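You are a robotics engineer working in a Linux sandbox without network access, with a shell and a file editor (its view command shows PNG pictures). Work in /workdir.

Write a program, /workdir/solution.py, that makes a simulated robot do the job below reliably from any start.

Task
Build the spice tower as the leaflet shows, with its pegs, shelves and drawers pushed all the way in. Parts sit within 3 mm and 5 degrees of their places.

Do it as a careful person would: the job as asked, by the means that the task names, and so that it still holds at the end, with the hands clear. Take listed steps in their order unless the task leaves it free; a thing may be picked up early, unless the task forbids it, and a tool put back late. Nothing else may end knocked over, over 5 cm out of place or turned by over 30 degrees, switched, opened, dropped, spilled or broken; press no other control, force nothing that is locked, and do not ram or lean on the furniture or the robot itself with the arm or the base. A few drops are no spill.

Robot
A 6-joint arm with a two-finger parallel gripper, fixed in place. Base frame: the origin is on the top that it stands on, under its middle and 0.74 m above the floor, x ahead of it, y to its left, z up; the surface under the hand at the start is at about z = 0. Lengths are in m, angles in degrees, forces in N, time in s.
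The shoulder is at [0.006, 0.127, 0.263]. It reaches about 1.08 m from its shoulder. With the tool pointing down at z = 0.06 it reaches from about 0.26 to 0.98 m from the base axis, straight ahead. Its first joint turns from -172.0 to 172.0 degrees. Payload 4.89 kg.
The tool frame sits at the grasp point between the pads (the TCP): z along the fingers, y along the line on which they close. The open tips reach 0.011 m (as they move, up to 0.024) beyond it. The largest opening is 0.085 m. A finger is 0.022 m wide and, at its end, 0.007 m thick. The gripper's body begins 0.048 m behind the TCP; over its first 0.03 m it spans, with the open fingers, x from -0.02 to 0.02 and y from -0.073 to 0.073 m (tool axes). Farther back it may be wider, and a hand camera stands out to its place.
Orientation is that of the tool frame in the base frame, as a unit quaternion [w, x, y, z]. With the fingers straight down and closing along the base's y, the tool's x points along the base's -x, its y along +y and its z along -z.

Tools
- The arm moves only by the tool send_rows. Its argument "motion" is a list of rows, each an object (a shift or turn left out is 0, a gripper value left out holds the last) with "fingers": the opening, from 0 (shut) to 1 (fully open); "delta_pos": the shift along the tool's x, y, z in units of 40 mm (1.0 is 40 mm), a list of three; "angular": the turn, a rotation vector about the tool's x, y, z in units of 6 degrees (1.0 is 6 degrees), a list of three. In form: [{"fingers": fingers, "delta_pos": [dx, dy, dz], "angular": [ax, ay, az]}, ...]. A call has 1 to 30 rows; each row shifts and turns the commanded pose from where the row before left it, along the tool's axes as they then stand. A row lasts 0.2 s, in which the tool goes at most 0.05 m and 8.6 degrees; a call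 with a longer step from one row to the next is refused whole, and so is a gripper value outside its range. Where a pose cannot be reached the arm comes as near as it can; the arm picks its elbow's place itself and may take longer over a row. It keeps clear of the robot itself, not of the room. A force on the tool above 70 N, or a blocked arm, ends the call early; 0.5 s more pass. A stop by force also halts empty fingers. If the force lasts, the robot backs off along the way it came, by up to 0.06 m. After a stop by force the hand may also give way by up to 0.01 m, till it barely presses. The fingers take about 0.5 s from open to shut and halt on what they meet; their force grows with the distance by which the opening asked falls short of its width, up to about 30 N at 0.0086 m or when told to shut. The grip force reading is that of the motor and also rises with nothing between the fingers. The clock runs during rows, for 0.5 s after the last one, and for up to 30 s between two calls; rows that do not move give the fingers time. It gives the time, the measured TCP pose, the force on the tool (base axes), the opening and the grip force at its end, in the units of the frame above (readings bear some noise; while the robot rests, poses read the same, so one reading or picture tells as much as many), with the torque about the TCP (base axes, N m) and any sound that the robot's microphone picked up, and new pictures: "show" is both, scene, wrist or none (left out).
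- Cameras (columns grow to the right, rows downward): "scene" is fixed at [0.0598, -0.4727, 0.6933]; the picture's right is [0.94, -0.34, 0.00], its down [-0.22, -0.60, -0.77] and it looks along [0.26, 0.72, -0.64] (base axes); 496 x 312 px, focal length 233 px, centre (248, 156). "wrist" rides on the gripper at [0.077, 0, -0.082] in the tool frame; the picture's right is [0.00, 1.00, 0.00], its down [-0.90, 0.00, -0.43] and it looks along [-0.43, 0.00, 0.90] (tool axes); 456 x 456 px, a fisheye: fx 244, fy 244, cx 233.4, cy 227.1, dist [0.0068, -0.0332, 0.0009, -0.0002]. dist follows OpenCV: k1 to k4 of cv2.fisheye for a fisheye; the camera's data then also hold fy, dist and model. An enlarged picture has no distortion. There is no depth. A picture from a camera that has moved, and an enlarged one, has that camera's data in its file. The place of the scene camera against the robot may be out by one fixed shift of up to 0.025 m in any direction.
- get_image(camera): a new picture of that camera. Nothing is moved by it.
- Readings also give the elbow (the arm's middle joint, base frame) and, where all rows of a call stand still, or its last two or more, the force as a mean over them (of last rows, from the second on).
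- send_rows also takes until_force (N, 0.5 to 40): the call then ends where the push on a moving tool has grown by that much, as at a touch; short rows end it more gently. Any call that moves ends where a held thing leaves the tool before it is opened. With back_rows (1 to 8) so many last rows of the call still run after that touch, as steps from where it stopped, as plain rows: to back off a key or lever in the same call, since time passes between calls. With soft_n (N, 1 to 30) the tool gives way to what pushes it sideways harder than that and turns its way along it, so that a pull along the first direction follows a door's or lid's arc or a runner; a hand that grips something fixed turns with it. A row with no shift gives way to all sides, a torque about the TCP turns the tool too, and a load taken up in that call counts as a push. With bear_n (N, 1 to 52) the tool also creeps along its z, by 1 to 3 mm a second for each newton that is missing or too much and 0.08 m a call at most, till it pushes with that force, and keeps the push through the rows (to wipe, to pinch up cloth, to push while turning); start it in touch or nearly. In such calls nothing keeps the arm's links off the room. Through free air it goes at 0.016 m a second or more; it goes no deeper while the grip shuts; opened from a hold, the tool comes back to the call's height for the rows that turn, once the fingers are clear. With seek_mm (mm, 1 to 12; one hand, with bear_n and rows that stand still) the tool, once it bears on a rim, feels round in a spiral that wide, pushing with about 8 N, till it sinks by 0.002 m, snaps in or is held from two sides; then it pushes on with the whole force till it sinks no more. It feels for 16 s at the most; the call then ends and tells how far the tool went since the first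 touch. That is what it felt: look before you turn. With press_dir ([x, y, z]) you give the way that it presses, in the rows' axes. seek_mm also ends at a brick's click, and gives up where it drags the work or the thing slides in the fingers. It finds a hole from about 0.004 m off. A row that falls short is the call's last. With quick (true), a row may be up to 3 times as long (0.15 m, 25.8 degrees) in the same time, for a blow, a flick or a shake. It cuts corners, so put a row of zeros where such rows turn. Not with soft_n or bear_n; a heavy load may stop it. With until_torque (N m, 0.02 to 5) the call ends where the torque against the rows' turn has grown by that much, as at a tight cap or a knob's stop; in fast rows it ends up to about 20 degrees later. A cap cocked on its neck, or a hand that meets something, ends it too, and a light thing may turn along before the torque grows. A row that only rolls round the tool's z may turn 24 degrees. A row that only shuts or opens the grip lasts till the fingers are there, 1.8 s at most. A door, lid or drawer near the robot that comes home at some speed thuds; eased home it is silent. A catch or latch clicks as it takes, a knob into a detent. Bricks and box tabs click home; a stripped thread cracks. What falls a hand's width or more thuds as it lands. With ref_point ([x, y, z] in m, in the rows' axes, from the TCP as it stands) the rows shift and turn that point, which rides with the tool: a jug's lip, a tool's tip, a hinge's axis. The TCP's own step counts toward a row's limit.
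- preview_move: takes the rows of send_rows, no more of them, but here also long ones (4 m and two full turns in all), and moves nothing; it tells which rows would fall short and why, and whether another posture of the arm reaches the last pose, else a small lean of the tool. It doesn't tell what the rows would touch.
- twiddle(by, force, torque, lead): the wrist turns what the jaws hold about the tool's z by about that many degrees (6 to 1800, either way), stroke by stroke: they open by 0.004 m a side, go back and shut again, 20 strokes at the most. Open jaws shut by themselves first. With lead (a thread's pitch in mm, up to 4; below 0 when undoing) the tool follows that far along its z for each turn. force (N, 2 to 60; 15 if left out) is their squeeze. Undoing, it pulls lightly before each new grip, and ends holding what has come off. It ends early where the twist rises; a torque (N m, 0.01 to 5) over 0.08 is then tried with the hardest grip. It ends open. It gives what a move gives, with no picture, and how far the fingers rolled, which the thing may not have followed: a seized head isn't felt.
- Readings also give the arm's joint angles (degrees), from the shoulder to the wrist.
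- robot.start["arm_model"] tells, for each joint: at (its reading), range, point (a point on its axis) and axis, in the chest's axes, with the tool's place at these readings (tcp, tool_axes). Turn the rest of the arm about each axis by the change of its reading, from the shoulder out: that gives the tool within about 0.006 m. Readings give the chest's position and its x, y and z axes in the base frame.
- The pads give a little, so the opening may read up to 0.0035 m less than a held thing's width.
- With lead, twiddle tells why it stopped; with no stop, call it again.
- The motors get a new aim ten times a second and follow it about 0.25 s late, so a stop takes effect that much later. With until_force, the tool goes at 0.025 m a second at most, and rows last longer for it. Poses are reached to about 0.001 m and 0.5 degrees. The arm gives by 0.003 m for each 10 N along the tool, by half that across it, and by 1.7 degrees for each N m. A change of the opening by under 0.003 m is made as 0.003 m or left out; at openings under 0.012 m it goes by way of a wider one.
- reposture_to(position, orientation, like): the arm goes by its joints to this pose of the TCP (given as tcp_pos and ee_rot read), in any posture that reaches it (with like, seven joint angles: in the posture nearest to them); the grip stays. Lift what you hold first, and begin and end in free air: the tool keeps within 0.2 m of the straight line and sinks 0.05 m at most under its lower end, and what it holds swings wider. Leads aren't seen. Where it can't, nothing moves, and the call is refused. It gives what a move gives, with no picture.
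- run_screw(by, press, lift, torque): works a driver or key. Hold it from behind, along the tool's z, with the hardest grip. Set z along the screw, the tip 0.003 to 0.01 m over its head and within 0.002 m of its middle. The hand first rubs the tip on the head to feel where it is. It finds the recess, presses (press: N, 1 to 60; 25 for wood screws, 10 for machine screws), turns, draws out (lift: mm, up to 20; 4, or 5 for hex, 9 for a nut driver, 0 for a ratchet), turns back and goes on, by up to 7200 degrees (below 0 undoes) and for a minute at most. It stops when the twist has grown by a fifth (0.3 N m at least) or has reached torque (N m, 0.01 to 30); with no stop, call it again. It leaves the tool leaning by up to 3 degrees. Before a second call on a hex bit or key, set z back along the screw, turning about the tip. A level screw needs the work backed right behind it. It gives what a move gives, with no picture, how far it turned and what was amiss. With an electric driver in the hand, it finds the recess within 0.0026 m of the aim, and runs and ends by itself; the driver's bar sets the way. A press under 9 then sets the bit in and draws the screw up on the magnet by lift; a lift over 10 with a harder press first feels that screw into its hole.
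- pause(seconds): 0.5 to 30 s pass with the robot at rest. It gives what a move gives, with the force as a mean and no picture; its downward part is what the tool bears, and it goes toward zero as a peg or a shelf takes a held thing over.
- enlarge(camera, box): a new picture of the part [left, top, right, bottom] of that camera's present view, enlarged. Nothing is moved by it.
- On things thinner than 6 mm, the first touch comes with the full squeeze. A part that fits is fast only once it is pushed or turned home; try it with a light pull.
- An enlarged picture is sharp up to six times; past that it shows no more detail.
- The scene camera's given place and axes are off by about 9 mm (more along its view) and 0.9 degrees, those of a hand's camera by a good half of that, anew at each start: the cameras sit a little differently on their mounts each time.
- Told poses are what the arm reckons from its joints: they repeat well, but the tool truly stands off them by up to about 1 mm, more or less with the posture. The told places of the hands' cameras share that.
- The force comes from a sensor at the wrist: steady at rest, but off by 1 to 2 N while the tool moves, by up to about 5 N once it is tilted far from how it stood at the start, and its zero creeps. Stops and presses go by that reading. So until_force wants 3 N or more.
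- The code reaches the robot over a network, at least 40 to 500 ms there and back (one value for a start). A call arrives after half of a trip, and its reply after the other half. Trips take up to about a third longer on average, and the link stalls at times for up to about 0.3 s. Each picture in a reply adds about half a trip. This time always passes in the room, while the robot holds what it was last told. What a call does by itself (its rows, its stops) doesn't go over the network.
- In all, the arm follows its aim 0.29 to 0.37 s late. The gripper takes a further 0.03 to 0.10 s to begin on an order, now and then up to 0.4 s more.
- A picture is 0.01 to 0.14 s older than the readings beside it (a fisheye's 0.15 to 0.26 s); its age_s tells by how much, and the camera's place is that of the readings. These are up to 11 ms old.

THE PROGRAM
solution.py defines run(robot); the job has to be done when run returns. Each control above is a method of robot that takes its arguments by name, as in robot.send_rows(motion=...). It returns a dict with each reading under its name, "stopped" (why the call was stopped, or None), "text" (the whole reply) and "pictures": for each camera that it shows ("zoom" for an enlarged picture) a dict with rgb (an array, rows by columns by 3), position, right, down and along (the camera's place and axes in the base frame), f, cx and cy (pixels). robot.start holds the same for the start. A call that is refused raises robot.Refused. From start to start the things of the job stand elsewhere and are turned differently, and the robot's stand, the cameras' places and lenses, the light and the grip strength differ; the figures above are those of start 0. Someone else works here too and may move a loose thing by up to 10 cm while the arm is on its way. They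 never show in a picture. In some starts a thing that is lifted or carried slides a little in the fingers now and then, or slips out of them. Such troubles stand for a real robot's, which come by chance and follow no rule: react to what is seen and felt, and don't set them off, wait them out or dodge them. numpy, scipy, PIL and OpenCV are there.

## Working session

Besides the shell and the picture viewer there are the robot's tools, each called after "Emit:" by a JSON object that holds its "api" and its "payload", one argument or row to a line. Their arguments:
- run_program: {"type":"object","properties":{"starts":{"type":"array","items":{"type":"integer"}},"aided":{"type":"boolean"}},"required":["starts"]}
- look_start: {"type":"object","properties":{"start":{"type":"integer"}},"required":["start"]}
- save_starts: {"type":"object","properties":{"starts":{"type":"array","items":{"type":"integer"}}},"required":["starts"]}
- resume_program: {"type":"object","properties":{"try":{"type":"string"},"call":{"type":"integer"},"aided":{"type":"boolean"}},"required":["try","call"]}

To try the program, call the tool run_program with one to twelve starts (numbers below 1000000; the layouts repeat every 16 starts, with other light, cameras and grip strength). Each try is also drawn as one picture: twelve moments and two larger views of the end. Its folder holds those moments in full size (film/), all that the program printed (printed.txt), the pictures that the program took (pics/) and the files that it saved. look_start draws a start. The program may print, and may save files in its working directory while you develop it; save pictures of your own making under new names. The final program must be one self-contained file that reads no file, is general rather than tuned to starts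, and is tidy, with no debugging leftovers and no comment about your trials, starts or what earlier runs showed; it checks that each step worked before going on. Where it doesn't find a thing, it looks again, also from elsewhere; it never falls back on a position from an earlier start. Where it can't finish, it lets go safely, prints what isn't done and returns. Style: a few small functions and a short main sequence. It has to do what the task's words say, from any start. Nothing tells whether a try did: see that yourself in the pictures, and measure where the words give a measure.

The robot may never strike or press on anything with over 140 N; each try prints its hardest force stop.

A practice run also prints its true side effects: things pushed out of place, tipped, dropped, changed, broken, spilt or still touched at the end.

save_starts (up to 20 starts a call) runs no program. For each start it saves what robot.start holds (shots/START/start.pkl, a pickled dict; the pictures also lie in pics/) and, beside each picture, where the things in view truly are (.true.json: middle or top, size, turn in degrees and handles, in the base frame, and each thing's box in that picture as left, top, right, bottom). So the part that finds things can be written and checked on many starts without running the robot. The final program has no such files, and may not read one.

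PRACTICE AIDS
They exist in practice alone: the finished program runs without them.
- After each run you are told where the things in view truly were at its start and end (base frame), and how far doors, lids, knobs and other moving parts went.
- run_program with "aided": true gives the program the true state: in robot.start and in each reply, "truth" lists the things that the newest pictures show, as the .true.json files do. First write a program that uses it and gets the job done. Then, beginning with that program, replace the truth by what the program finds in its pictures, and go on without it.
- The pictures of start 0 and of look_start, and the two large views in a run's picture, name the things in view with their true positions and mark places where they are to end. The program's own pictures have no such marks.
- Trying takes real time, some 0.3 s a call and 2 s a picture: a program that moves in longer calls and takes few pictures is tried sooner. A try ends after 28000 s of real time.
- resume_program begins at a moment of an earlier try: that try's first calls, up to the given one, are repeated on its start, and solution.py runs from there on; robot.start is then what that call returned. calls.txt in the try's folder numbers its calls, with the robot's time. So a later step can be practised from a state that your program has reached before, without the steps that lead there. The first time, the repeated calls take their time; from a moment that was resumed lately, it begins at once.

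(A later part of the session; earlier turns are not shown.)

```bash
cd /workdir && cat src/f_eyes.py
```

```text
# ---------------------------------------------------------------- looking

ALL_ROUND = range(0, 360, 20)
SURE, PLAIN, FAINT = 0.32, 0.2, 0.11    # the rating of a thing that is found; the support for one that is measured, or just there


class Eyes:
    """Takes the wrist camera to things, finds them and measures them."""

    def __init__(self, arm):
        data = arm.reply['pictures']['wrist']
        told = shift(*np.multiply(data['position'], 1000))
        told[:3, :3] = Rotation.from_matrix(np.c_[data['right'], data['down'], data['along']]).as_matrix()
        self.arm, self.camera = arm, Camera(inv(arm.pose) @ told, SWIVEL_SIGMAS)
        self.first = Picture(data, self.camera, arm.pose, arm.width)

    def picture(self, points=None):
        """The whole view, or the part of it that has these points, enlarged."""
        arm, size = self.arm, len(self.first.tones)
        if points is None:
            data = arm.robot.get_image(camera='wrist')['pictures']['wrist']
        else:
            pixels = self.first.pixels(apply(self.first.tool @ inv(arm.pose), points)).clip(0, size)
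            distance = norm(apply(inv(arm.pose @ LENS), points), axis=1).mean()
            half = min(max(np.ptp(pixels, axis=0).max() / 2 + 10, 50 * self.first.focal / distance), 160)
            middle = ((pixels.min(0) + pixels.max(0)) / 2).clip(half, size - half)
            data = arm.robot.enlarge(camera='wrist', box=[int(v) for v in np.r_[middle - half, middle + half]])['pictures']['zoom']
        return Picture(data, self.camera, arm.pose, arm.width)

    def in_the_way(self, *but):
        held = [(self.arm.load.kind.shape, self.arm.pose @ self.arm.hold)] if self.arm.load not in (None, *but) else []
        return scenery(self.arm.known(*but)) + held

    def go_to_see(self, target, distance, slants, yaws, earlier):
        """Takes the camera to the nearest free place with a new view of the target. False if there is none."""
        arm, now = self.arm, joints_for(self.arm.aim, 30)
        options = []
        for (rank, slant), yaw in itertools.product(enumerate(slants), yaws):
            lens = shift(*target) @ turn(z=yaw) @ turn(y=-slant) @ DOWN @ shift(z=-distance) @ turn(y=-12)
            joints = joints_for(lens @ inv(LENS))
            fresh = all(unit(lens[:3, 3] - target) @ unit(picture.eye - target) < 0.86 for picture in earlier)
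            if joints is not None and fresh:
                options.append((abs(joints - now).max() + 70 * rank, lens))
        for _, lens in sorted(options, key=lambda option: option[0]):
            hidden = any(shape.hides(apply(inv(pose), [target]), apply(inv(pose), lens[:3, 3]), 3)[0]
                         for shape, pose in scenery(arm.known()) if not encloses(shape, pose, target))
            tool = lens @ inv(LENS)
            if not hidden and arm.clearance(tool, laden=True) > 15 and (way := arm.way_to(tool)):
                arm.go(way)
                return True
        return False

    def views(self, target, radius, distance, count=2, slants=(25, 12, 40, 55), yaws=ALL_ROUND):
        """Pictures of all within the radius of the target, from different sides."""
        pictures = []
        while len(pictures) < count and any(self.go_to_see(target, distance + more, slants, yaws, pictures) for more in (0, 80, 160)):
            across = np.array([self.arm.pose[:3, 1], np.cross(self.arm.pose[:3, 1], unit(target - apply(self.arm.pose, LENS[:3, 3])))])
            pictures.append(self.picture(target + radius * np.vstack([across, -across])))
        return pictures

    def wide_views(self, spot):
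        return self.views(spot * [1, 1, 0], 215, 380, slants=(12, 25, 40))

    def leads(self, thing, spot, pictures):
        """The three likeliest places for the thing in wide views of the spot."""
        places = []
        for _, pose in recognise(thing.kind, pictures, spot, 200, self.arm.known()) if pictures else []:
            middle = apply(pose, thing.kind.shape.middle)
            if all(norm(middle - place) > 25 for place in places):
                places.append(middle)
        return places[:3]

    def spot(self, thing, place):
        """Looks for a lost thing from close by. True if it lies about this place."""
        radius = thing.kind.shape.radius
        yaws = heading(thing.pose) + 90 + np.arange(-60, 61, 20) if thing.kind is LEAFLET else ALL_ROUND
        pictures = self.views(place, radius + 45, radius + 170, yaws=yaws)
        matches = recognise(thing.kind, pictures, place, 45, self.arm.known()) if pictures else []
        if matches and matches[0][0] > SURE:
            shape, pose = thing.kind.shape, matches[0][1]
            floor = min(thing.kind.floors[:2], key=lambda height: abs(height - shape.foot(pose)))
            thing.pose, thing.lost = shape.set_on(pose, max(shape.foot(pose), floor - 0.5)), False
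            for other in self.arm.known(thing):
                other.lost = other.name not in BOARDS and other.kind is not STAND and collide(shape, thing.pose, other.kind.shape, other.pose)
        return not thing.lost

    def find(self, thing):
        """Measures the thing where it was last; if it is gone, searches around there and then all over the work."""
        last = thing.middle.clip(max=(np.inf, np.inf, thing.kind.shape.radius / 2))
        thing.lost = True
        if self.spot(thing, last):
            return
        for spot in [last] + [other.middle for other in self.arm.things if other.kind in (BASE, *BOARDS.values())]:
            if any(self.spot(thing, place) for place in self.leads(thing, spot, self.wide_views(spot))):
                return
        raise Setback(f'the {thing.name} is nowhere to be seen', 4)

    def find_front(self, base):
        """Turns the base's frame so that the label is at its front."""
        faces, reds = [base.pose, base.pose @ turn(z=180)], []
        for face in faces:
            yaws = heading(face) + 90 + np.array([0, -25, 25])
            pictures = self.views(apply(face, [0, -57, 13]), 70, 230, 1, (55, 42, 30), yaws)
            middle, ends = ([hues(picture.colours(apply(face, box(xs, (-58,), (8, 13, 18)))))[:, 2].mean() for picture in pictures]
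                            for xs in (tuple(range(-22, 23, 4)), (-50, -42, -34, 34, 42, 50)))
            reds.append(middle[0] - ends[0] if pictures else -0.06)
        if abs(reds[0] - reds[1]) < 0.03:
            raise Setback('the label of the base cannot be made out')
        base.pose = levelled(faces[np.argmin(reds)])

    def confirm(self, thing):
        """Checks from where the hand stands that the thing has not been moved, and measures it anew."""
        shape = thing.kind.shape
        picture = self.picture(apply(thing.pose, shape.corners))
        doubt = doubt_at_rest(shape, thing.pose, 1.5, 1.5, 0.7, 0.7, 0.7, 1.5)
        match = fit(shape, thing.pose, doubt, [picture], self.in_the_way(thing))
        if match.support < FAINT:
            thing.lost = True
            raise Setback(f'the {thing.name} is not where it was')
        thing.pose = match.pose

    def measure_hold(self):
        """Measures how the load sits in the fingers; it may have slid down or swivelled. False if it cannot be made out."""
        arm, shape = self.arm, self.arm.load.kind.shape
        picture = self.picture(apply(arm.pose @ arm.hold, shape.corners))
        pads = inv(arm.hold) @ shift(z=fingertips(arm.width) - 8)
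        down = np.r_[pads[:3, :3] @ (arm.pose[2, :3] * (1, 0, 1)), 0, 0, 0]
        loose = min(shape.radius / 60, 1)    # small things have no leverage to turn in the fingers
        doubts = [doubt_about(pads, play, 0.5, play, *loose ** 2 * np.array([cocked, swivel, cocked]) + 0.1) + np.outer(down, down) * slide ** 2
                  for play, slide, swivel, cocked in ((0.6, 0, 1.5, 0.8), (0.6, 8, 1, 0.8), (1, 0, 3, 3), (1, 0, 7, 1), (4, 6, 9, 2))]
        guesses = [arm.pose @ arm.hold @ pads @ turn(y=angle) @ inv(pads) for angle in (range(-45, 46, 15) if arm.grip.swivels else [0])]
        match = max((fit_plainest(shape, guess, doubts, [picture], self.in_the_way(arm.load)) for guess in guesses),
                    key=lambda match: match.support)
        seen = match.support > (FAINT if arm.load.kind is PEG else PLAIN)
        if seen:
            arm.hold = inv(arm.pose) @ match.pose
        return seen

    def measure_tower(self, tower, picture=None):
        """Measures where the tower stands, as seen from where the hand is now. False if it cannot be made out."""
        shape, guess = assembly(tower.done).shape, levelled(tower.base.pose)
        picture = picture or self.picture(apply(guess, shape.corners))
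        others = self.in_the_way(tower.base, *list(tower.parts)[:tower.done])
        doubts = [np.diag(np.square([spread, spread, 0.3, 0.1, 0.1, spread / 2]))
                  + doubt_about(inv(guess) @ picture.tool, *ARM_SIGMAS) for spread in (1, 5)]
        match = fit_plainest(shape, guess, doubts, [picture], others)
        if match.support > PLAIN + 0.05:
            tower.stand_at(match.pose)
        return match.support > PLAIN + 0.05

    def find_tower(self, tower):
        """Finds the tower as a whole; it may have been pushed about."""
        was, members = tower.base.pose, (tower.base, *tower.parts)
        whole = Thing('tower', assembly(tower.done), was)
        for member in members:
            member.lost = True
        self.find(whole)
        for member in members:
            member.lost = False
        tower.stand_at(min((levelled(whole.pose @ turn(z=yaw)) for yaw in BOTH), key=lambda pose: norm(between(was, pose)[3:])))

    def inspect(self, tower, thing):
        """Measures how a part sits in the tower."""
        kind, way = thing.kind, unit(np.array(thing.kind.entry, float))
        if way[1]:
            yaws = heading(tower.base.pose) + 90 + np.arange(-40, 41, 20)
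            pictures = self.views(apply(thing.pose, kind.shape.middle * (0, 0, 1) - 50 * way), 110, 270, 2, (55, 45, 65, 35), yaws)
        else:
            pictures = self.views(thing.middle, 110, 270)
        if not pictures:
            raise Setback(f'there is no view of the {thing.name}')
        stands = []
        for picture in pictures:
            if not self.measure_tower(tower, picture):
                tower.base.lost = True
                raise Setback('the tower is not where it was')
            stands.append(tower.base.pose)
        for picture, stand in zip(pictures, stands):
            picture.tool = tower.base.pose @ inv(stand) @ picture.tool
        doubts = [np.diag(np.square([*0.7 + spread * abs(way), 1, 1, 1])) for spread in (2, 8)]
        match = fit_plainest(kind.shape, thing.pose, doubts, pictures, self.in_the_way(thing))
        if match.support < (FAINT + PLAIN) / 2:
            del tower.parts[thing]
            thing.lost = True
            raise Setback(f'the {thing.name} is not in its place')
        thing.pose = match.pose
        tower.add(thing)
```

```bash
cd /workdir && cat src/g_plan.py src/h_handling.py
```

```text
# ---------------------------------------------------------------- choosing grips and places

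STEEPEST = -0.35    # things are taken up and laid down with the tool pointing down by at least this much


def room(arm, thing, stations):
    """The least clearance over tool poses and openings; it gives up at the first that has none."""
    gap = np.inf
    for pose, width in stations:
        gap = min(gap, -np.inf if joints_for(pose) is None else arm.clearance(pose, width, ignore=thing))
        if gap <= 0:
            break
    return gap


def lifting(thing, pose, grip):
    """The poses through which a thing is lifted. If it swivels in the grip, it is first reared up on its far end."""
    shape, poses = thing.kind.shape, [pose]
    if grip.swivels:
        pads, axis = (pose @ grip.pose)[:3, 3], unit(np.cross(pose[:3, 2], (0, 0, 1)))
        poses = [shape.set_on(swung(pose, pads, axis * angle), shape.foot(pose) + angle / 20)
                 for angle in np.linspace(0, max(tilt(pose) - 20, 0), 16)]
    return poses + [shift(z=25) @ poses[-1]]


def room_to_take(arm, thing, pose, grip):
    """The clearance for taking the thing up, or laying it down, at this pose."""
    tool = pose @ grip.pose
    if tool[2, 2] > STEEPEST or room(arm, thing, [(tool, grip.opening)]) <= 0:
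        return -np.inf
    poses = lifting(thing, pose, grip)
    return room(arm, thing, [(tool @ shift(z=-back), grip.opening) for back in (0, 30, 60)]
                + [(lifted @ grip.pose, grip.width) for lifted in poses[:-1:3] + poses[-1:]])


def short_of(kind, seat, left):
    """The pose of a part that has so far left to go to its seat."""
    return seat @ shift(*-left * unit(np.array(kind.entry, float)))


def room_to_fit(arm, thing, seat, grip):
    """The clearance for putting the thing into its seat, and how much is then left to push."""
    kind, length, seat = thing.kind, norm(thing.kind.entry), shift(z=thing.kind.lift) @ seat
    for left in np.linspace(0.65, 1, 4) * kind.pushed if kind.pushed else [0]:
        tool = short_of(kind, seat, left) @ grip.pose
        gap = room(arm, thing, [(tool @ shift(z=-back), grip.opening) for back in (0, 30, 60)]
                   + [(short_of(kind, seat, far) @ grip.pose, grip.width) for far in (left, length, length + 40)])
        if gap > 0:
            break
    return gap, left


def choose_push(arm, thing, seat):
    """A way to push the part into its seat for which the hand has room, if there is one."""
    for push in thing.kind.pushes:
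        if room(arm, thing, [(short_of(thing.kind, seat, far) @ push.pose, push.width) for far in (4, 70)]) > 0:
            return push


def obstacles(arm, thing, height):
    """The shapes and poses of what a thing at this height can run into; above a board, only its rack counts."""
    return [(RACKS[other.name] if other.name in BOARDS and height > 4 else other.kind.shape, other.pose)
            for other in arm.known(thing) if other.name not in BOARDS or height < 19]


def free_space(arm, thing, pose):
    """How far the thing, at this pose, is from all others."""
    own = thing.kind.shape
    return min(min(shape.distance(apply(inv(place) @ pose, own.points)).min(),
                   norm(outside(apply(inv(pose) @ place, shape.points), own.low, own.high), axis=1).min())
               for shape, place in obstacles(arm, thing, own.foot(pose)))


def fitting_grips(arm, thing, seat):
    return [grip for grip in thing.kind.grips if grip.final and room_to_fit(arm, thing, seat, grip)[0] > 0]


def taking_grips(arm, thing, pose, candidates):
    return (grip for grip in candidates if room_to_take(arm, thing, pose, grip) > 0)


def untried(thing, candidates):
    """Those of the grips that have not come to nothing twice on the thing where it lies."""
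    here = [grip for grip, place in thing.tries if norm(place - thing.middle) < 8]
    return [grip for grip in candidates if here.count(grip) < 2]


def choose_part(arm, loose, seat):
    """Which of these like parts to take for the seat, the grips that fit there, and one that takes it as it lies."""
    fitting = fitting_grips(arm, loose[0], seat)
    for thing in loose:
        for grip in taking_grips(arm, thing, thing.pose, untried(thing, fitting)):
            return thing, fitting, grip
    return loose[0], fitting, None


def inland(arm, spots):
    """How far the spots lie within the part of the table that the things of the job span."""
    corners = np.vstack([apply(thing.pose, thing.kind.shape.corners) for thing in arm.known() if thing.kind is not STAND])
    rim = ConvexHull(corners[corners[:, 2] < 10, :2]).equations
    return -(spots[..., :2] @ rim[:, :2].T + rim[:, 2]).max(-1)


def spare_spots(arm, thing):
    """Roomy spots on the boards and on the table between the things of the job, near to the thing if possible."""
    boards = [other.pose for other in arm.things if other.name in BOARDS]
    spots = np.vstack([apply(board, box(tuple(range(-400, 401, 25)), tuple(range(-300, 301, 25)), (0,))) for board in boards])
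    spots = spots[inland(arm, spots) > 45]
    spots[:, 2] = 8 * np.any([(abs(apply(inv(board), spots)[:, :2]) < 92).all(1) for board in boards], axis=0)
    merits = -norm(spots - thing.middle, axis=1) / 25
    for height in (0, 8):
        level = spots[:, 2] == height
        gaps = [shape.distance(apply(inv(place), spots[level] + (0, 0, 5))) for shape, place in obstacles(arm, thing, height)]
        merits[level] += np.min(gaps, axis=0).clip(max=thing.kind.shape.radius + 45)
    for _ in range(8):
        spot = spots[merits.argmax()]
        merits[norm(spots - spot, axis=1) < 70] = -np.inf
        yield spot


def spare_poses(arm, thing):
    """Poses in which the thing could be laid, at the spare spots or about where it is; roomy and near ones first."""
    shape = thing.kind.shape
    spots = [*spare_spots(arm, thing), (*thing.middle[:2], shape.foot(thing.pose))]
    stands = [shift(*spot) @ turn(z=yaw) for spot in spots for yaw in range(0, 360, 30)]
    poses = [stand @ lying(shape, lie, 0) for lie in thing.kind.lies[:4] for stand in stands]
    if thing.kind is SIDE:
        board = next(other.pose for other in arm.things if other.name == 'panel board')
        poses = [board @ shift(x, y) @ turn(z=yaw + way) @ lying(shape, lie, 24) for lie in SIDE.lies[2:4] for way in BOTH
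                 for x, y in ((-10, 66), (-30, 80), (10, 80)) for yaw in (0, 15, -15, 30, -30, 45, -45)] + poses
    spaces = [(min(free_space(arm, thing, pose), 40), norm(apply(pose, shape.middle) - thing.middle), pose) for pose in poses]
    return [pose for space, _, pose in sorted(spaces, key=lambda entry: entry[1] / 12 - entry[0]) if space > 4]


def lettings_go(arm, thing, poses, candidates):
    """Grips, each with a pose in which it can let the thing go so that it settles in one of these poses."""
    shape = thing.kind.shape
    for (lift, *tilts), grip in itertools.product(thing.kind.drops, candidates):
        swing = swung(shift(), shape.middle, grip.pose[:3, :2] @ tilts)
        for pose in poses:
            if (pose @ swing @ grip.pose)[2, 2] < STEEPEST:
                tilted = shape.set_on(pose @ swing, shape.foot(pose) + lift)
                if hand_shape(round(grip.width)).foot(tilted @ grip.pose) > shape.foot(pose) + 1 \
                        and room_to_take(arm, thing, tilted, grip) > 0.7:
                    yield grip, tilted


def takers(arm, thing):
    """All grips that take the thing as it lies, the most upright first."""
    return sorted(taking_grips(arm, thing, thing.pose, untried(thing, [grip for grip in thing.kind.grips if not grip.swivels])),
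                  key=lambda grip: round((thing.pose @ grip.pose)[2, 2], 1))


def regrip_plan(arm, thing, candidates, fitting):
    """One of the grips and a pose to let the part go in, on the shortest way to a fitting grip; None if there is none."""
    poses, useful = spare_poses(arm, thing), fitting
    for _ in range(3 if candidates else 0):
        goals = [pose for pose in poses if any(taking_grips(arm, thing, shift(z=-0.7) @ pose, useful))]
        for plan in lettings_go(arm, thing, goals, candidates):
            return plan
        useful = [grip for grip in thing.kind.grips if any(lettings_go(arm, thing, goals, [grip]))]


def shove_plan(arm, thing):
    """Where the shut fingers begin and end a push that takes the thing into the open; None if they have no room."""
    shape, hand = thing.kind.shape, hand_shape(0)

    def merit(frame):
        gaps = [free_space(arm, thing, shift(*frame[:3, 0] * far + (0, 0, 1.5)) @ thing.pose) for far in (12, 30, 50, 70)]
        return min(gaps[-1], 60) + 8 * min(*gaps, 0) + 2 * min(inland(arm, apply(frame, (70, 0, 0))), 20) + RANDOM.normal(0, 5)

    for frame in sorted((shift(*thing.middle) @ turn(z=yaw) for yaw in range(0, 360, 15)), key=merit)[:-9:-1]:
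        outline = apply(inv(frame) @ thing.pose, shape.points)
        outline = outline[abs(outline[:, 1]) < 12]
        rear = outline[outline[:, 0] < outline[:, 0].min() + 8]
        for height, cant, lean, aside, roll in itertools.product((rear[:, 2].min() + 2, rear[:, 2].max() - 3), (0, 25, -25, 45, -45),
                                                                 (0, -30, 20), (0, 5, -5), (0, 180, 90, -90)):
            posture = turn(x=cant) @ turn(y=lean) @ turn(z=roll) @ DOWN @ shift(z=-fingertips(0))
            tools = [frame @ hand.set_on(shift(rear[:, 0].min() + far, aside) @ posture, height) for far in (-22, 0, 20, 40, 60)]
            if room(arm, None, [(tools[0] @ shift(z=-back), 0) for back in (0, 30, 60)]) > 0 \
                    and room(arm, thing, [(tool, 0) for tool in (*tools, tools[-1] @ shift(z=-60))]) > 0:
                return tools[0], tools[-1]


def staged(arm, things):
    """A stand-in for the arm that has to keep clear of these things."""
    stage = copy(arm)
    stage.things = things
    return stage


def rehearse(arm, site):
    """Whether the arm has room to fit every part, with the tower at this site."""
    stage = staged(arm, [replace(thing, pose=site if thing.kind is BASE else thing.pose) for thing in arm.things])
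    left = list(stage.things)
    for name, kind, place in PLAN:
        thing, fitting, grip = choose_part(stage, [thing for thing in left if thing.name == name], site @ place)
        racked = kind is SIDE and abs(thing.pose[2, 1]) > 0.9
        if not fitting or (racked and not grip) or (kind.pushed and not choose_push(stage, thing, site @ place)):
            return False
        left.remove(thing)
        thing.pose = site @ place
    return True


def workable(arm, site, slack):
    """Whether the tower can be built at this site, even if it stands a little off."""
    return all(rehearse(arm, site @ step(np.multiply(slack, (x, y, 0, 0, 0, z))))
               for x, y, z in ((0, 0, 0), (2, 2, 1), (-2, 2, -1), (2, -2, -1), (-2, -2, 1)))


def choose_site(arm, base):
    """A grip for the base and a site between the boards at which the tower can be built."""
    first, second = (thing.pose[:3, 3] for thing in arm.things if thing.name in BOARDS)
    gap = shift(*(first + second)[:2] / 2) @ turn(z=np.degrees(np.arctan2(*(second - first)[1::-1])))
    for yaw, x, y in sorted(itertools.product(range(-180, 180, 20), (0, -30, 30), (-20, 20, -60, 60)),
                            key=lambda site: abs(site[0]) + abs(site[1]) + abs(site[2]) / 2):
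        site = gap @ shift(x, y) @ turn(z=yaw - 90)
        if free_space(arm, base, site) > 15 and workable(arm, site, 5):
            for grip in taking_grips(arm, base, site, taking_grips(arm, base, base.pose, BASE.grips)):
                return grip, site
    raise Setback('there is no site at which the arm can build the tower')


def hinders(arm, leaflet, pose):
    """Whether the leaflet, at this pose, is in the way of the arm's shoulder while the hand is over the boards."""
    stage = staged(arm, [replace(thing, pose=pose) if thing is leaflet else thing for thing in arm.things])
    spots = [apply(thing.pose, spot) for thing in arm.things if thing.name in BOARDS for spot in box(70, 100, (400,))]
    tools = [shift(*spot) @ turn(z=np.degrees(np.arctan2(spot[1], spot[0]))) @ DOWN for spot in spots]
    return any(stage.clearance(tool) < 0 for tool in tools if arm.clearance(tool, ignore=leaflet) > 0)


# ---------------------------------------------------------------- handling

def let_go(arm, opening):
    if arm.load:
        arm.release()
    arm.fingers(opening)
    arm.slide(arm.aim @ shift(z=-60), 70)


def take(arm, eyes, thing, grip):
    """Closes the fingers on the thing and lifts it clear."""
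    thing.tries.append((grip, thing.middle))
    arm.fingers(grip.opening)
    arm.travel(thing.pose @ grip.pose @ shift(z=-60))
    eyes.confirm(thing)
    arm.slide(thing.pose @ grip.pose @ shift(z=-40))
    try:
        if ease(arm, [thing.pose @ grip.pose], speed=25) > 2:
            raise Setback(f'the fingers met something on their way to the {thing.name}')
        eyes.confirm(thing)
        arm.fingers(0)
        if abs(arm.width - grip.width) > 3.5:
            raise Setback(f'the fingers missed the {thing.name}')
    except Setback:
        let_go(arm, grip.opening)
        thing.lost = True
        raise
    arm.load, arm.grip, arm.hold = thing, grip, inv(grip.pose)
    if not arm.slide([pose @ grip.pose for pose in lifting(thing, arm.aim @ arm.hold, grip)[1:]], 50) or not eyes.measure_hold():
        raise Setback(f'the {thing.name} did not come up as it should')


def lay_down(arm, eyes, pose):
    """Sets the held thing down at the pose, feeling for the surface."""
    *lowering, above = lifting(arm.load, pose, arm.grip)
    arm.travel(above @ inv(arm.hold))
    eyes.measure_hold()
    arm.slide([shift(z=12) @ lowered @ inv(arm.hold) for lowered in lowering[::-1]], 50)
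    ease(arm, [shift(z=height) @ pose @ inv(arm.hold) for height in (2, 0.5, -1)], 2.5)
    let_go(arm, arm.grip.opening)


def shove(arm, start, end):
    """Pushes what lies between these poses along with the shut fingers, gently."""
    arm.fingers(0)
    arm.travel(start @ shift(z=-60))
    arm.slide(start @ shift(z=-30))
    if ease(arm, [start], speed=25) < 2:
        arm.slide(end, 25, until_force=6)
    arm.slide(arm.aim @ shift(z=-60), 70)


def ease(arm, poses, limit=4, speed=15):
    """Goes through the poses, feeling at each, till a force over the limit resists. Gives the way that is left."""
    calm, way = arm.force, unit(poses[-1][:3, 3] - arm.aim[:3, 3])
    for pose in poses:
        if not arm.slide(pose, speed, rest=4, until_force=max(6, limit + 2)) or (calm - arm.force) @ way > limit:
            break
    return (poses[-1] - arm.pose)[:3, 3] @ way


def approach(arm, eyes, tower, pose):
    """Takes the tool to a pose against the tower, and measures the tower from there or else from elsewhere."""
    arm.travel(tower.base.pose @ pose)
    if not eyes.measure_tower(tower):
        eyes.find_tower(tower)
        arm.travel(tower.base.pose @ pose)


def insert(arm, eyes, tower, place):
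    """Lines the held part up with its seat by sight, and eases it in as far as the fingers have room."""
    thing, kind, length = arm.load, arm.load.kind, norm(arm.load.kind.entry)
    closing = arm.grip.pose[:3, 1]
    unsure = unit(np.cross(kind.entry, closing)) if kind.entry[2] else np.array([0, 0, 1])

    def tool(far, aside=(0, 0, 0)):
        return tower.base.pose @ short_of(kind, place, far) @ shift(*aside) @ shift(z=kind.lift) @ inv(arm.hold)

    def measure_hold():
        if not eyes.measure_hold():
            raise Setback(f'the {thing.name} does not sit right in the fingers')

    approach(arm, eyes, tower, inv(tower.base.pose) @ tool(length + 40))
    measure_hold()
    try:
        for aside in ((0, 0, 0), 1.3 * unsure, -1.3 * unsure, closing, -closing):
            arm.slide(tool(length + 9, aside), 40, rest=4)
            measure_hold()
            eyes.measure_tower(tower)
            gap, left = room_to_fit(arm, thing, tower.base.pose @ place, replace(arm.grip, pose=inv(arm.hold)))
            if gap < -1:
                raise Setback(f'the hand has no room to put the {thing.name} in')
            arm.slide(tool(length + 3, aside), 30, rest=4)
            stations = [length - 1, length - 4, *np.linspace(length - 8, left, int(length - left) // 12 + 2)]
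            if ease(arm, [tool(far, aside) for far in stations], 8 if kind.entry[2] else 1.2) < 2.5:
                let_go(arm, arm.grip.opening)
                return tower.add(thing)
        raise Setback(f'the {thing.name} does not go in')
    except Setback:
        arm.slide(tool(length + 40), 30)
        raise


def shortfall(tower, thing, place):
    """How far the part still has to go into its place."""
    return -between(place, tower.parts[thing])[:3] @ unit(np.array(thing.kind.entry, float))


def push_home(arm, eyes, tower, thing, place):
    """Pushes a peg, a shelf or a drawer in with the fingertips."""
    push, short = choose_push(arm, thing, tower.base.pose @ place), max(shortfall(tower, thing, place), 0)
    if not push:
        raise Setback(f'the hand has no room to push the {thing.name}')

    def tool(far):
        return short_of(thing.kind, tower.base.pose @ place, far) @ push.pose

    arm.fingers(push.opening)
    approach(arm, eyes, tower, inv(tower.base.pose) @ tool(70))
    arm.slide(tool(short + 16), 50, rest=4)
    left = ease(arm, [tool(far) for far in [*np.linspace(short, 0, int(short) // 10 + 2), -1.5, -3]], 1.5)
    thing.pose = short_of(thing.kind, tower.base.pose @ place, max(left - 3, 0))
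    tower.add(thing)
    arm.slide(tool(left + 4), 8, rest=0)
    arm.slide(tool(70), 70)
```

```bash
cd /workdir && cat src/i_job.py src/d_arm.py
```

```text
# ---------------------------------------------------------------- the job

class Job:
    """The steps of the job. Each may be begun again after a setback."""

    def __init__(self, robot):
        self.arm = Arm(robot)
        self.eyes = Eyes(self.arm)
        self.tower = self.leaflet = self.leaflet_home = None
        self.fitted = {}    # the part that was put in at each step of the plan

    def persist(self, action, *arguments, patience=12):
        """Begins the action again after each setback, as long as the patience lasts."""
        while patience > 0:
            try:
                if self.arm.load:
                    self.put_back()
                return action(*arguments)
            except (Setback, self.arm.robot.Refused) as setback:
                print(f'Setback: {setback}.')
                patience -= getattr(setback, 'gravity', 1)
        raise Setback('the step is given up')

    def put_back(self):
        """Lays the load down where it was taken, or else where the hand can."""
        arm, thing = self.arm, self.arm.load
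        grip = replace(arm.grip, pose=inv(arm.hold))
        poses = (pose for pose in [thing.pose, *spare_poses(arm, thing)] if room_to_take(arm, thing, pose, grip) > -0.5)
        lay_down(arm, self.eyes, next(poses, thing.pose))
        thing.lost = True

    def discover(self, name, kind, pictures, centre, reach):
        matches = recognise(kind, pictures, centre, reach, self.arm.things)
        if not matches or matches[0][0] < 0.12:
            raise Setback(f'the {name} is not to be seen')
        self.arm.things.append(Thing(name, kind, matches[0][1]))
        return self.arm.things[-1]

    def survey(self):
        """Finds the base, the leaflet and the boards from high up, and with them how the camera sits."""
        arm, eyes = self.arm, self.eyes
        del arm.things[1:]
        arm.slide(shift(z=470 - arm.aim[2, 3]) @ arm.aim, 200)
        sweep, over = [], []
        for azimuth in np.array([15, -15, -45]) + RANDOM.uniform(-5, 5):
            arm.travel(turn(z=azimuth) @ shift(620, 0, 470) @ DOWN)
            sweep.append(eyes.picture())
        calibrate_on_pads(eyes.camera, sweep)
        base = self.discover('base', BASE, sweep, (450, -100), 750)
        azimuth = max(np.degrees(np.arctan2(base.middle[1], base.middle[0])), -52)
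        for roll in np.array([-105, 0, 105]) + RANDOM.uniform(-10, 10):
            arm.travel(turn(z=azimuth) @ shift(min(norm(base.middle[:2]), 680), 0, 470) @ turn(z=roll) @ DOWN)
            over.append(eyes.picture())
        self.leaflet = self.discover('leaflet', LEAFLET, over, base.middle, 520)
        for name, kind in PACKED_BOARDS.items():
            board = self.discover(name, kind, over, base.middle, 520)
            board.pose = levelled(board.pose)
        self.tower = Tower(base)
        self.calibrate()

    def calibrate(self):
        base = self.tower.base
        pictures = self.eyes.views(base.middle, 100, 250, 4, (35, 22, 48))
        base.pose, misfit = calibrate_on_base(self.eyes.camera, pictures, base.pose)
        if len(pictures) < 2 or misfit > 4:
            raise Setback('the pictures of the base do not agree')

    def move_leaflet(self, pose):
        arm, leaflet = self.arm, self.leaflet
        grip = next(taking_grips(arm, leaflet, pose, taking_grips(arm, leaflet, leaflet.pose, LEAFLET.grips)), None)
        if grip is None:
            raise Setback('there is no way to take the leaflet')
        take(arm, self.eyes, leaflet, grip)
        lay_down(arm, self.eyes, pose)

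    def clear_leaflet(self):
        """Stands the leaflet a little aside if the arm's shoulder would touch it."""
        if self.leaflet.lost:
            self.eyes.find(self.leaflet)
        pose = levelled(self.leaflet.pose)
        if hinders(self.arm, self.leaflet, pose):
            self.leaflet_home = pose if self.leaflet_home is None else self.leaflet_home
            places = (pose @ shift(way * far) for far in range(80, 240, 20) for way in (1, -1))
            self.move_leaflet(next((place for place in places if not hinders(self.arm, self.leaflet, place @ shift(y=20))), pose))
            self.calibrate()

    def return_leaflet(self):
        while self.leaflet_home is not None:
            self.eyes.find(self.leaflet)
            if norm(between(self.leaflet_home, self.leaflet.pose)) < 20:
                return
            self.move_leaflet(self.leaflet_home)

    def find_parts(self, board):
        """Finds the parts that came on a board."""
        arm, eyes = self.arm, self.eyes
        pictures = eyes.wide_views(board.middle)
        board.pose = levelled(fit(board.kind.shape, board.pose, np.diag([25, 25, 0.3, 0.01, 0.01, 2]), pictures).pose)
        arm.things = [thing for thing in arm.things if thing.name not in dict(ON_BOARD[board.name])]
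        for name, spot in ON_BOARD[board.name]:
            part = Thing(name, next(kind for other, kind, _ in PLAN if other == name), board.pose, lost=True)
            places = [apply(board.pose, spot)] if spot else eyes.leads(part, board.middle, pictures)
            if not any(eyes.spot(part, place) for place in places):
                eyes.find(part)
            arm.things.append(part)
        board.kind = BOARDS[board.name]

    def set_base(self):
        """Leaves the base where the tower can be built, moving it there if need be."""
        arm, eyes, base = self.arm, self.eyes, self.tower.base
        for _ in range(3):
            eyes.find(base)
            eyes.find_front(base)
            if workable(arm, base.pose, 3):
                return
            grip, site = choose_site(arm, base)
            take(arm, eyes, base, grip)
            lay_down(arm, eyes, site)
        raise Setback('the base does not stand where the tower can be built')

    def lay_anew(self, thing, fitting, stage):
        """Moves or turns a part so that it comes nearer to being taken for fitting. False if there is no way."""
        plan = regrip_plan(stage, thing, takers(self.arm, thing), fitting)
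        if plan:
            take(self.arm, self.eyes, thing, plan[0])
            lay_down(self.arm, self.eyes, plan[1])
            thing.lost = True
        return bool(plan)

    def push_out(self, thing):
        """Pushes a part that cannot be taken into the open. False if there is no way."""
        plan, thing.lost = shove_plan(self.arm, thing), True
        if plan:
            shove(self.arm, *plan)
        return bool(plan)

    def find_lost(self):
        if any(thing.lost for thing in (self.tower.base, *self.tower.parts)):
            if self.tower.parts:
                self.eyes.find_tower(self.tower)
            else:
                self.set_base()
        for thing in self.arm.things:
            if thing.lost:
                self.eyes.find(thing)

    def lay_out(self):
        """Readies the small parts while the tower is not yet in the hand's way."""
        arm, site = self.arm, self.tower.base.pose
        stage = staged(arm, arm.things + [Thing('tower', assembly(3), site)])
        for thing in arm.things * 3:
            self.find_lost()
            fitting = [grip for name, _, place in PLAN[3:] if name == thing.name for grip in fitting_grips(stage, thing, site @ place)]
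            if fitting and not any(taking_grips(stage, thing, thing.pose, fitting if thing.kind is PEG else thing.kind.grips)):
                self.lay_anew(thing, fitting, stage)

    def fetch(self, name, place):
        """Takes a part of that name in a grip with which it can be fitted, laying it anew if need be."""
        arm, eyes = self.arm, self.eyes
        loose = [thing for thing in arm.things if thing.name == name and thing not in self.tower.parts]
        for _ in range(5):
            self.find_lost()
            thing, fitting, grip = choose_part(arm, loose, self.tower.base.pose @ place)
            if grip:
                take(arm, eyes, thing, grip)
                return thing
            if not fitting or not (any(self.lay_anew(thing, fitting, arm) for thing in loose) or any(map(self.push_out, loose))):
                break
        raise Setback(f'the {name} cannot be taken the right way')

    def fit_part(self, number):
        """Does one step of the plan, and sees that the part is home."""
        arm, eyes, tower = self.arm, self.eyes, self.tower
        name, kind, place = PLAN[number]
        self.find_lost()
        if self.fitted.get(number) not in tower.parts:
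            self.fitted[number] = self.fetch(name, place)
            insert(arm, eyes, tower, place)
            if kind.pushed:
                push_home(arm, eyes, tower, self.fitted[number], place)
        thing = self.fitted[number]
        for allowed in (1.2, 1.6, 2.2):
            eyes.inspect(tower, thing)
            if shortfall(tower, thing, place) < (2.5 if kind.entry[2] else allowed):
                tower.done = max(tower.done, number + 1)
                return
            if kind.pushed:
                push_home(arm, eyes, tower, thing, place)
        raise Setback(f'the {name} is not all the way in')

    def withdraw(self):
        """Takes the hand clear; what it still holds is first set down right below."""
        arm = self.arm
        if arm.load:
            ease(arm, [shift(z=-arm.load.kind.shape.foot(arm.aim @ arm.hold)) @ arm.aim], speed=25)
            let_go(arm, arm.grip.opening)
        arm.travel(raised(arm.aim, 420))


def run(robot):
    job = Job(robot)
    try:
        job.persist(job.survey)
        job.persist(job.clear_leaflet)
        for board in [thing for thing in job.arm.things if thing.name in BOARDS]:
            job.persist(job.find_parts, board)
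        job.persist(job.set_base)
        job.persist(job.lay_out)
        for number in range(len(PLAN)):
            job.persist(job.fit_part, number)
        for number in (9, 8, 7, 4, 3):
            job.persist(job.fit_part, number)
        print('The tower is built.')
    except Setback:
        print('Not done:', ', '.join(name for name, _, _ in PLAN[job.tower.done if job.tower else 0:]) or 'the last check')
    with suppress(Setback):
        job.persist(job.return_leaflet, patience=6)
    with suppress(Setback):
        job.withdraw()
# ---------------------------------------------------------------- moving

SAFE_HEIGHT, ELBOW_ROOM = 300, 220    # below that height the arm stays so near to the things of the job
HUB = shift(520, -150, 520) @ turn(z=-15) @ DOWN


class Arm:
    """Moves the tool clear of the things it knows of, and keeps track of what it holds."""

    def __init__(self, robot):
        self.robot, self.reply = robot, robot.start
        self.aim = self.pose
        self.things = [Thing('stand', STAND, shift())]
        self.load = self.grip = self.hold = None    # the held thing, its grip, and its pose in the tool frame

    @property
    def pose(self):
        pose = shift(*np.multiply(self.reply['tcp_pos'], 1000))
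        pose[:3, :3] = Rotation.from_quat(np.roll(self.reply['ee_rot'], -1)).as_matrix()
        return pose

    @property
    def width(self):
        return self.reply['grip_width'] * 1000

    @property
    def force(self):
        return np.array(self.reply['contact_force'])

    def known(self, *but):
        """The things that lie about in known places."""
        return [thing for thing in self.things if not thing.lost and thing not in (self.load, *but)]

    def clearance(self, pose, width=None, ignore=None, laden=False):
        """The least gap between the robot at this tool pose and the things, safety margins taken off."""
        joints = joints_for(pose, LEEWAY)
        if joints is None:
            return -np.inf
        hand = hand_shape(round(self.width if width is None else width))
        frames = arm_frames(joints)
        points = [apply(pose, hand.points)] + [apply(frames[k], centres) for k, centres, _ in ARM_BALLS]
        margins = [0.5 + 0.06 * (hand.high[2] - hand.points[:, 2])] + [np.full(len(c), r + 15) for _, c, r in ARM_BALLS]
        if laden and self.load:
            points.append(apply(pose @ self.hold, self.load.kind.shape.points[::3]))
            margins.append(np.zeros(len(points[-1])))
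        points, margins = np.vstack(points), np.concatenate(margins)
        gap, astray = min(50, (points[:, 2] - margins).min()), points[:, 2] - margins < SAFE_HEIGHT
        if gap < -5:
            return gap
        for thing in self.things:
            shape, local = thing.kind.shape, thing.pose[:3, :3].T @ (points - thing.pose[:3, 3]).T
            beyond = outside(local, shape.low[:, None], shape.high[:, None])
            astray &= norm(thing.pose[:2, :3] @ beyond, axis=0) + margins > ELBOW_ROOM
            near = norm(beyond, axis=0) - margins < max(gap, 0.1)
            if thing not in (self.load, ignore) and near.any():
                gap = min(gap, (shape.distance(local.T[near]) - margins[near]).min())
        return min(gap, (points[astray, 2] - margins[astray] - SAFE_HEIGHT).min(initial=gap))

    def follow(self, poses, rest=2, **options):
        """Sends the poses as rows and rests for some more. False if the motion was stopped on the way."""
        poses = [*poses, *[poses[-1]] * rest]
        for rows in np.array_split(poses, -(-len(poses) // 30)):
            changes = [between(a, b).round(4) for a, b in zip([self.aim, *rows], rows)]
            self.reply = self.robot.send_rows(
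                motion=[{'delta_pos': list(c[:3] / 40), 'angular': list(c[3:] / 6)} for c in changes], **options)
            error = between(rows[-1], self.pose)    # rows add up unseen, so the reckoned aim is drawn to the readings
            self.aim = rows[-1] @ step(error * (1 if self.reply['stopped'] or norm(error) > 1.2 else 0.4))
            if self.load and (self.width < 1.5 or 'left the tool' in (self.reply['stopped'] or '')):
                thing = self.release()
                thing.pose, thing.lost = thing.kind.shape.set_on(thing.pose, 0), True
                raise Setback(f'the {thing.name} slipped out of the fingers')
            if self.reply['stopped']:
                return False
        return True

    def slide(self, goals, speed=100, **options):
        """Goes straight to the goal, or through each of several, at the speed in mm/s."""
        poses = [self.aim]
        for goal in np.reshape(goals, (-1, 4, 4)):
            start, change = poses[-1], between(poses[-1], goal)
            count = int(max(norm(change[:3]) * 5 / speed, norm(change[3:]) / 5.5)) + 1
            poses += [start @ step(change * (k + 1) / count) for k in range(count)]
        return self.follow(poses[1:], **options)

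    def gap_along(self, way, floor):
        """The least clearance along the way, taken from its ends inwards; it gives up once that is down to the floor."""
        gap = np.inf if way else -np.inf
        for k in np.argsort(-abs(np.arange(len(way)) - len(way) / 2)):
            gap = min(gap, self.clearance(way[k], laden=True))
            if self.load and self.grip.swivels:
                gap = min(gap, 3 * (tilt(self.aim @ self.hold) + 20 - tilt(way[k] @ self.hold)))
            if gap <= floor:
                break
        return gap

    def way_out(self, pose):
        """The pose, or one a little way off, from which the tool can best be raised."""
        enough = min(self.clearance(pose, laden=True) - 3, 12)
        moves = [(0, 0, 0), (0, 0, -60), (0, 0, -130), *[turn(z=yaw)[:3, 0] * far - (0, 0, 10) for far in (25, 70) for yaw in range(0, 360, 45)]]
        return max((pose @ shift(*move) for move in moves),
                   key=lambda out: min(self.gap_along(joint_way([pose, *climb(out, 380)]), -5), enough))

    def way_to(self, goal):
        """The lowest way to the goal that is well clear of everything, else the clearest; None if there is none."""
        enough = min(self.clearance(self.aim, laden=True), self.clearance(goal, laden=True), 33) - 3
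        best, best_gap = None, min(enough, 0)
        for out in (np.copy, self.way_out) if np.isfinite(enough) else ():
            for knots, toll in routes(out(self.aim), out(goal), self.load and self.grip):
                way, floor = joint_way([self.aim, *knots, goal]), best_gap + toll * bool(best)
                gap = self.gap_along(way, floor)
                if gap > floor:
                    best, best_gap = way, gap
                if gap >= enough:
                    return way
            if best_gap > 4:
                break
        return best

    def travel(self, goal):
        way = self.way_to(goal)
        if not way:
            raise Setback('there is no clear way for the arm')
        self.go(way)

    def go(self, way):
        """Follows a way that should be free. After a knock it backs off, and trusts nothing nearby to be in its place."""
        start = self.aim
        if not self.follow(way):
            here = np.argmin([norm(between(self.pose, pose)) for pose in way])
            for thing in self.known():
                thing.lost = thing.name not in (*BOARDS, 'stand') and norm(thing.middle - self.pose[:3, 3]) < thing.kind.shape.radius + 100
            self.slide([start, *way][here::-1][:3], 60)
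            raise Setback('the arm was stopped on its way', 5)

    def fingers(self, opening):
        self.reply = self.robot.send_rows(motion=[{'fingers': min(opening / 85, 1)}])

    def release(self):
        """Takes note that the load is no longer held, and gives it."""
        thing, self.load = self.load, None
        thing.pose = self.pose @ self.hold
        return thing


def raised(pose, height):
    """The pose lifted to the height, and drawn in towards the shoulder as far as it needs to be."""
    lifted = shift(z=max(0, height - pose[2, 3])) @ pose
    inward = unit((SHOULDER - pose[:3, 3]) * [1, 1, 0])
    options = (shift(*inward * distance) @ lifted for distance in range(0, 300, 25))
    return next((option for option in options if joints_for(option, LEEWAY - 2) is not None), pose)


def climb(pose, height):
    return [pose] + [raised(pose, z) for z in np.arange(height, pose[2, 3], -90)[::-1]]


def routes(start, end, grip):
    """Poses to pass between two, from low to high, each list with the clearance that its detour has to earn.

    A load is kept low and over the straight line if possible; one that swivels is only turned about the vertical.
    """
    shares = np.arange(1, 8) / 8
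    for height in (0, 100, 170, 240, 310, 380, 450, 520):
        up, down = climb(start, height), climb(end, height)
        if grip and grip.swivels:
            angle, across = heading(down[-1] @ inv(up[-1])), (down[-1] - up[-1])[:3, 3]
            for whole in (angle, angle - 360 * np.sign(angle)):
                yield up + [shift(*across * share) @ swung(up[-1], up[-1][:3, 3], (0, 0, whole * share)) for share in shares] + down[::-1], 0
        elif grip:
            tools = [arm_frames(joints)[3] for joints in np.linspace(joints_for(start, LEEWAY), joints_for(end, LEEWAY), 5)[1:4]]
            arch = [raised(shift(*(start + (end - start) * share - tool)[:3, 3]) @ tool, height) for share, tool in zip(shares[1::2], tools)]
            for ends in sorted({min(height, 130), height}):
                yield climb(start, ends) + arch + climb(end, ends)[::-1], 0
        yield up + down[::-1], 0
    for height in (380, 520):
        yield climb(start, height) + [HUB] + climb(end, height)[::-1], 8


def joint_way(poses):
    """Tool poses, a row apart, along straight lines in joint space; it starts and ends gently."""
    knots = [joints_for(pose, LEEWAY) for pose in poses]
    if any(knot is None for knot in knots):
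        return []
    joints = np.vstack([np.linspace(a, b, 2 + int(abs(b - a).max() / 6)) for a, b in zip(knots, knots[1:])])
    tools = [arm_frames(q)[3] for q in joints]
    changes = np.array([between(a, b) for a, b in zip(tools, tools[1:])])
    effort = np.r_[0, np.cumsum(np.maximum(norm(changes[:, :3], axis=1) / 42, norm(changes[:, 3:], axis=1) / 7.2))]
    paces = np.ones(int(effort[-1]) + 3)
    paces[[0, -1]] = 0.5
    marks = np.cumsum(paces) / paces.sum() * effort[-1]
    return [arm_frames([np.interp(mark, effort, column) for column in joints.T])[3] for mark in marks]
```

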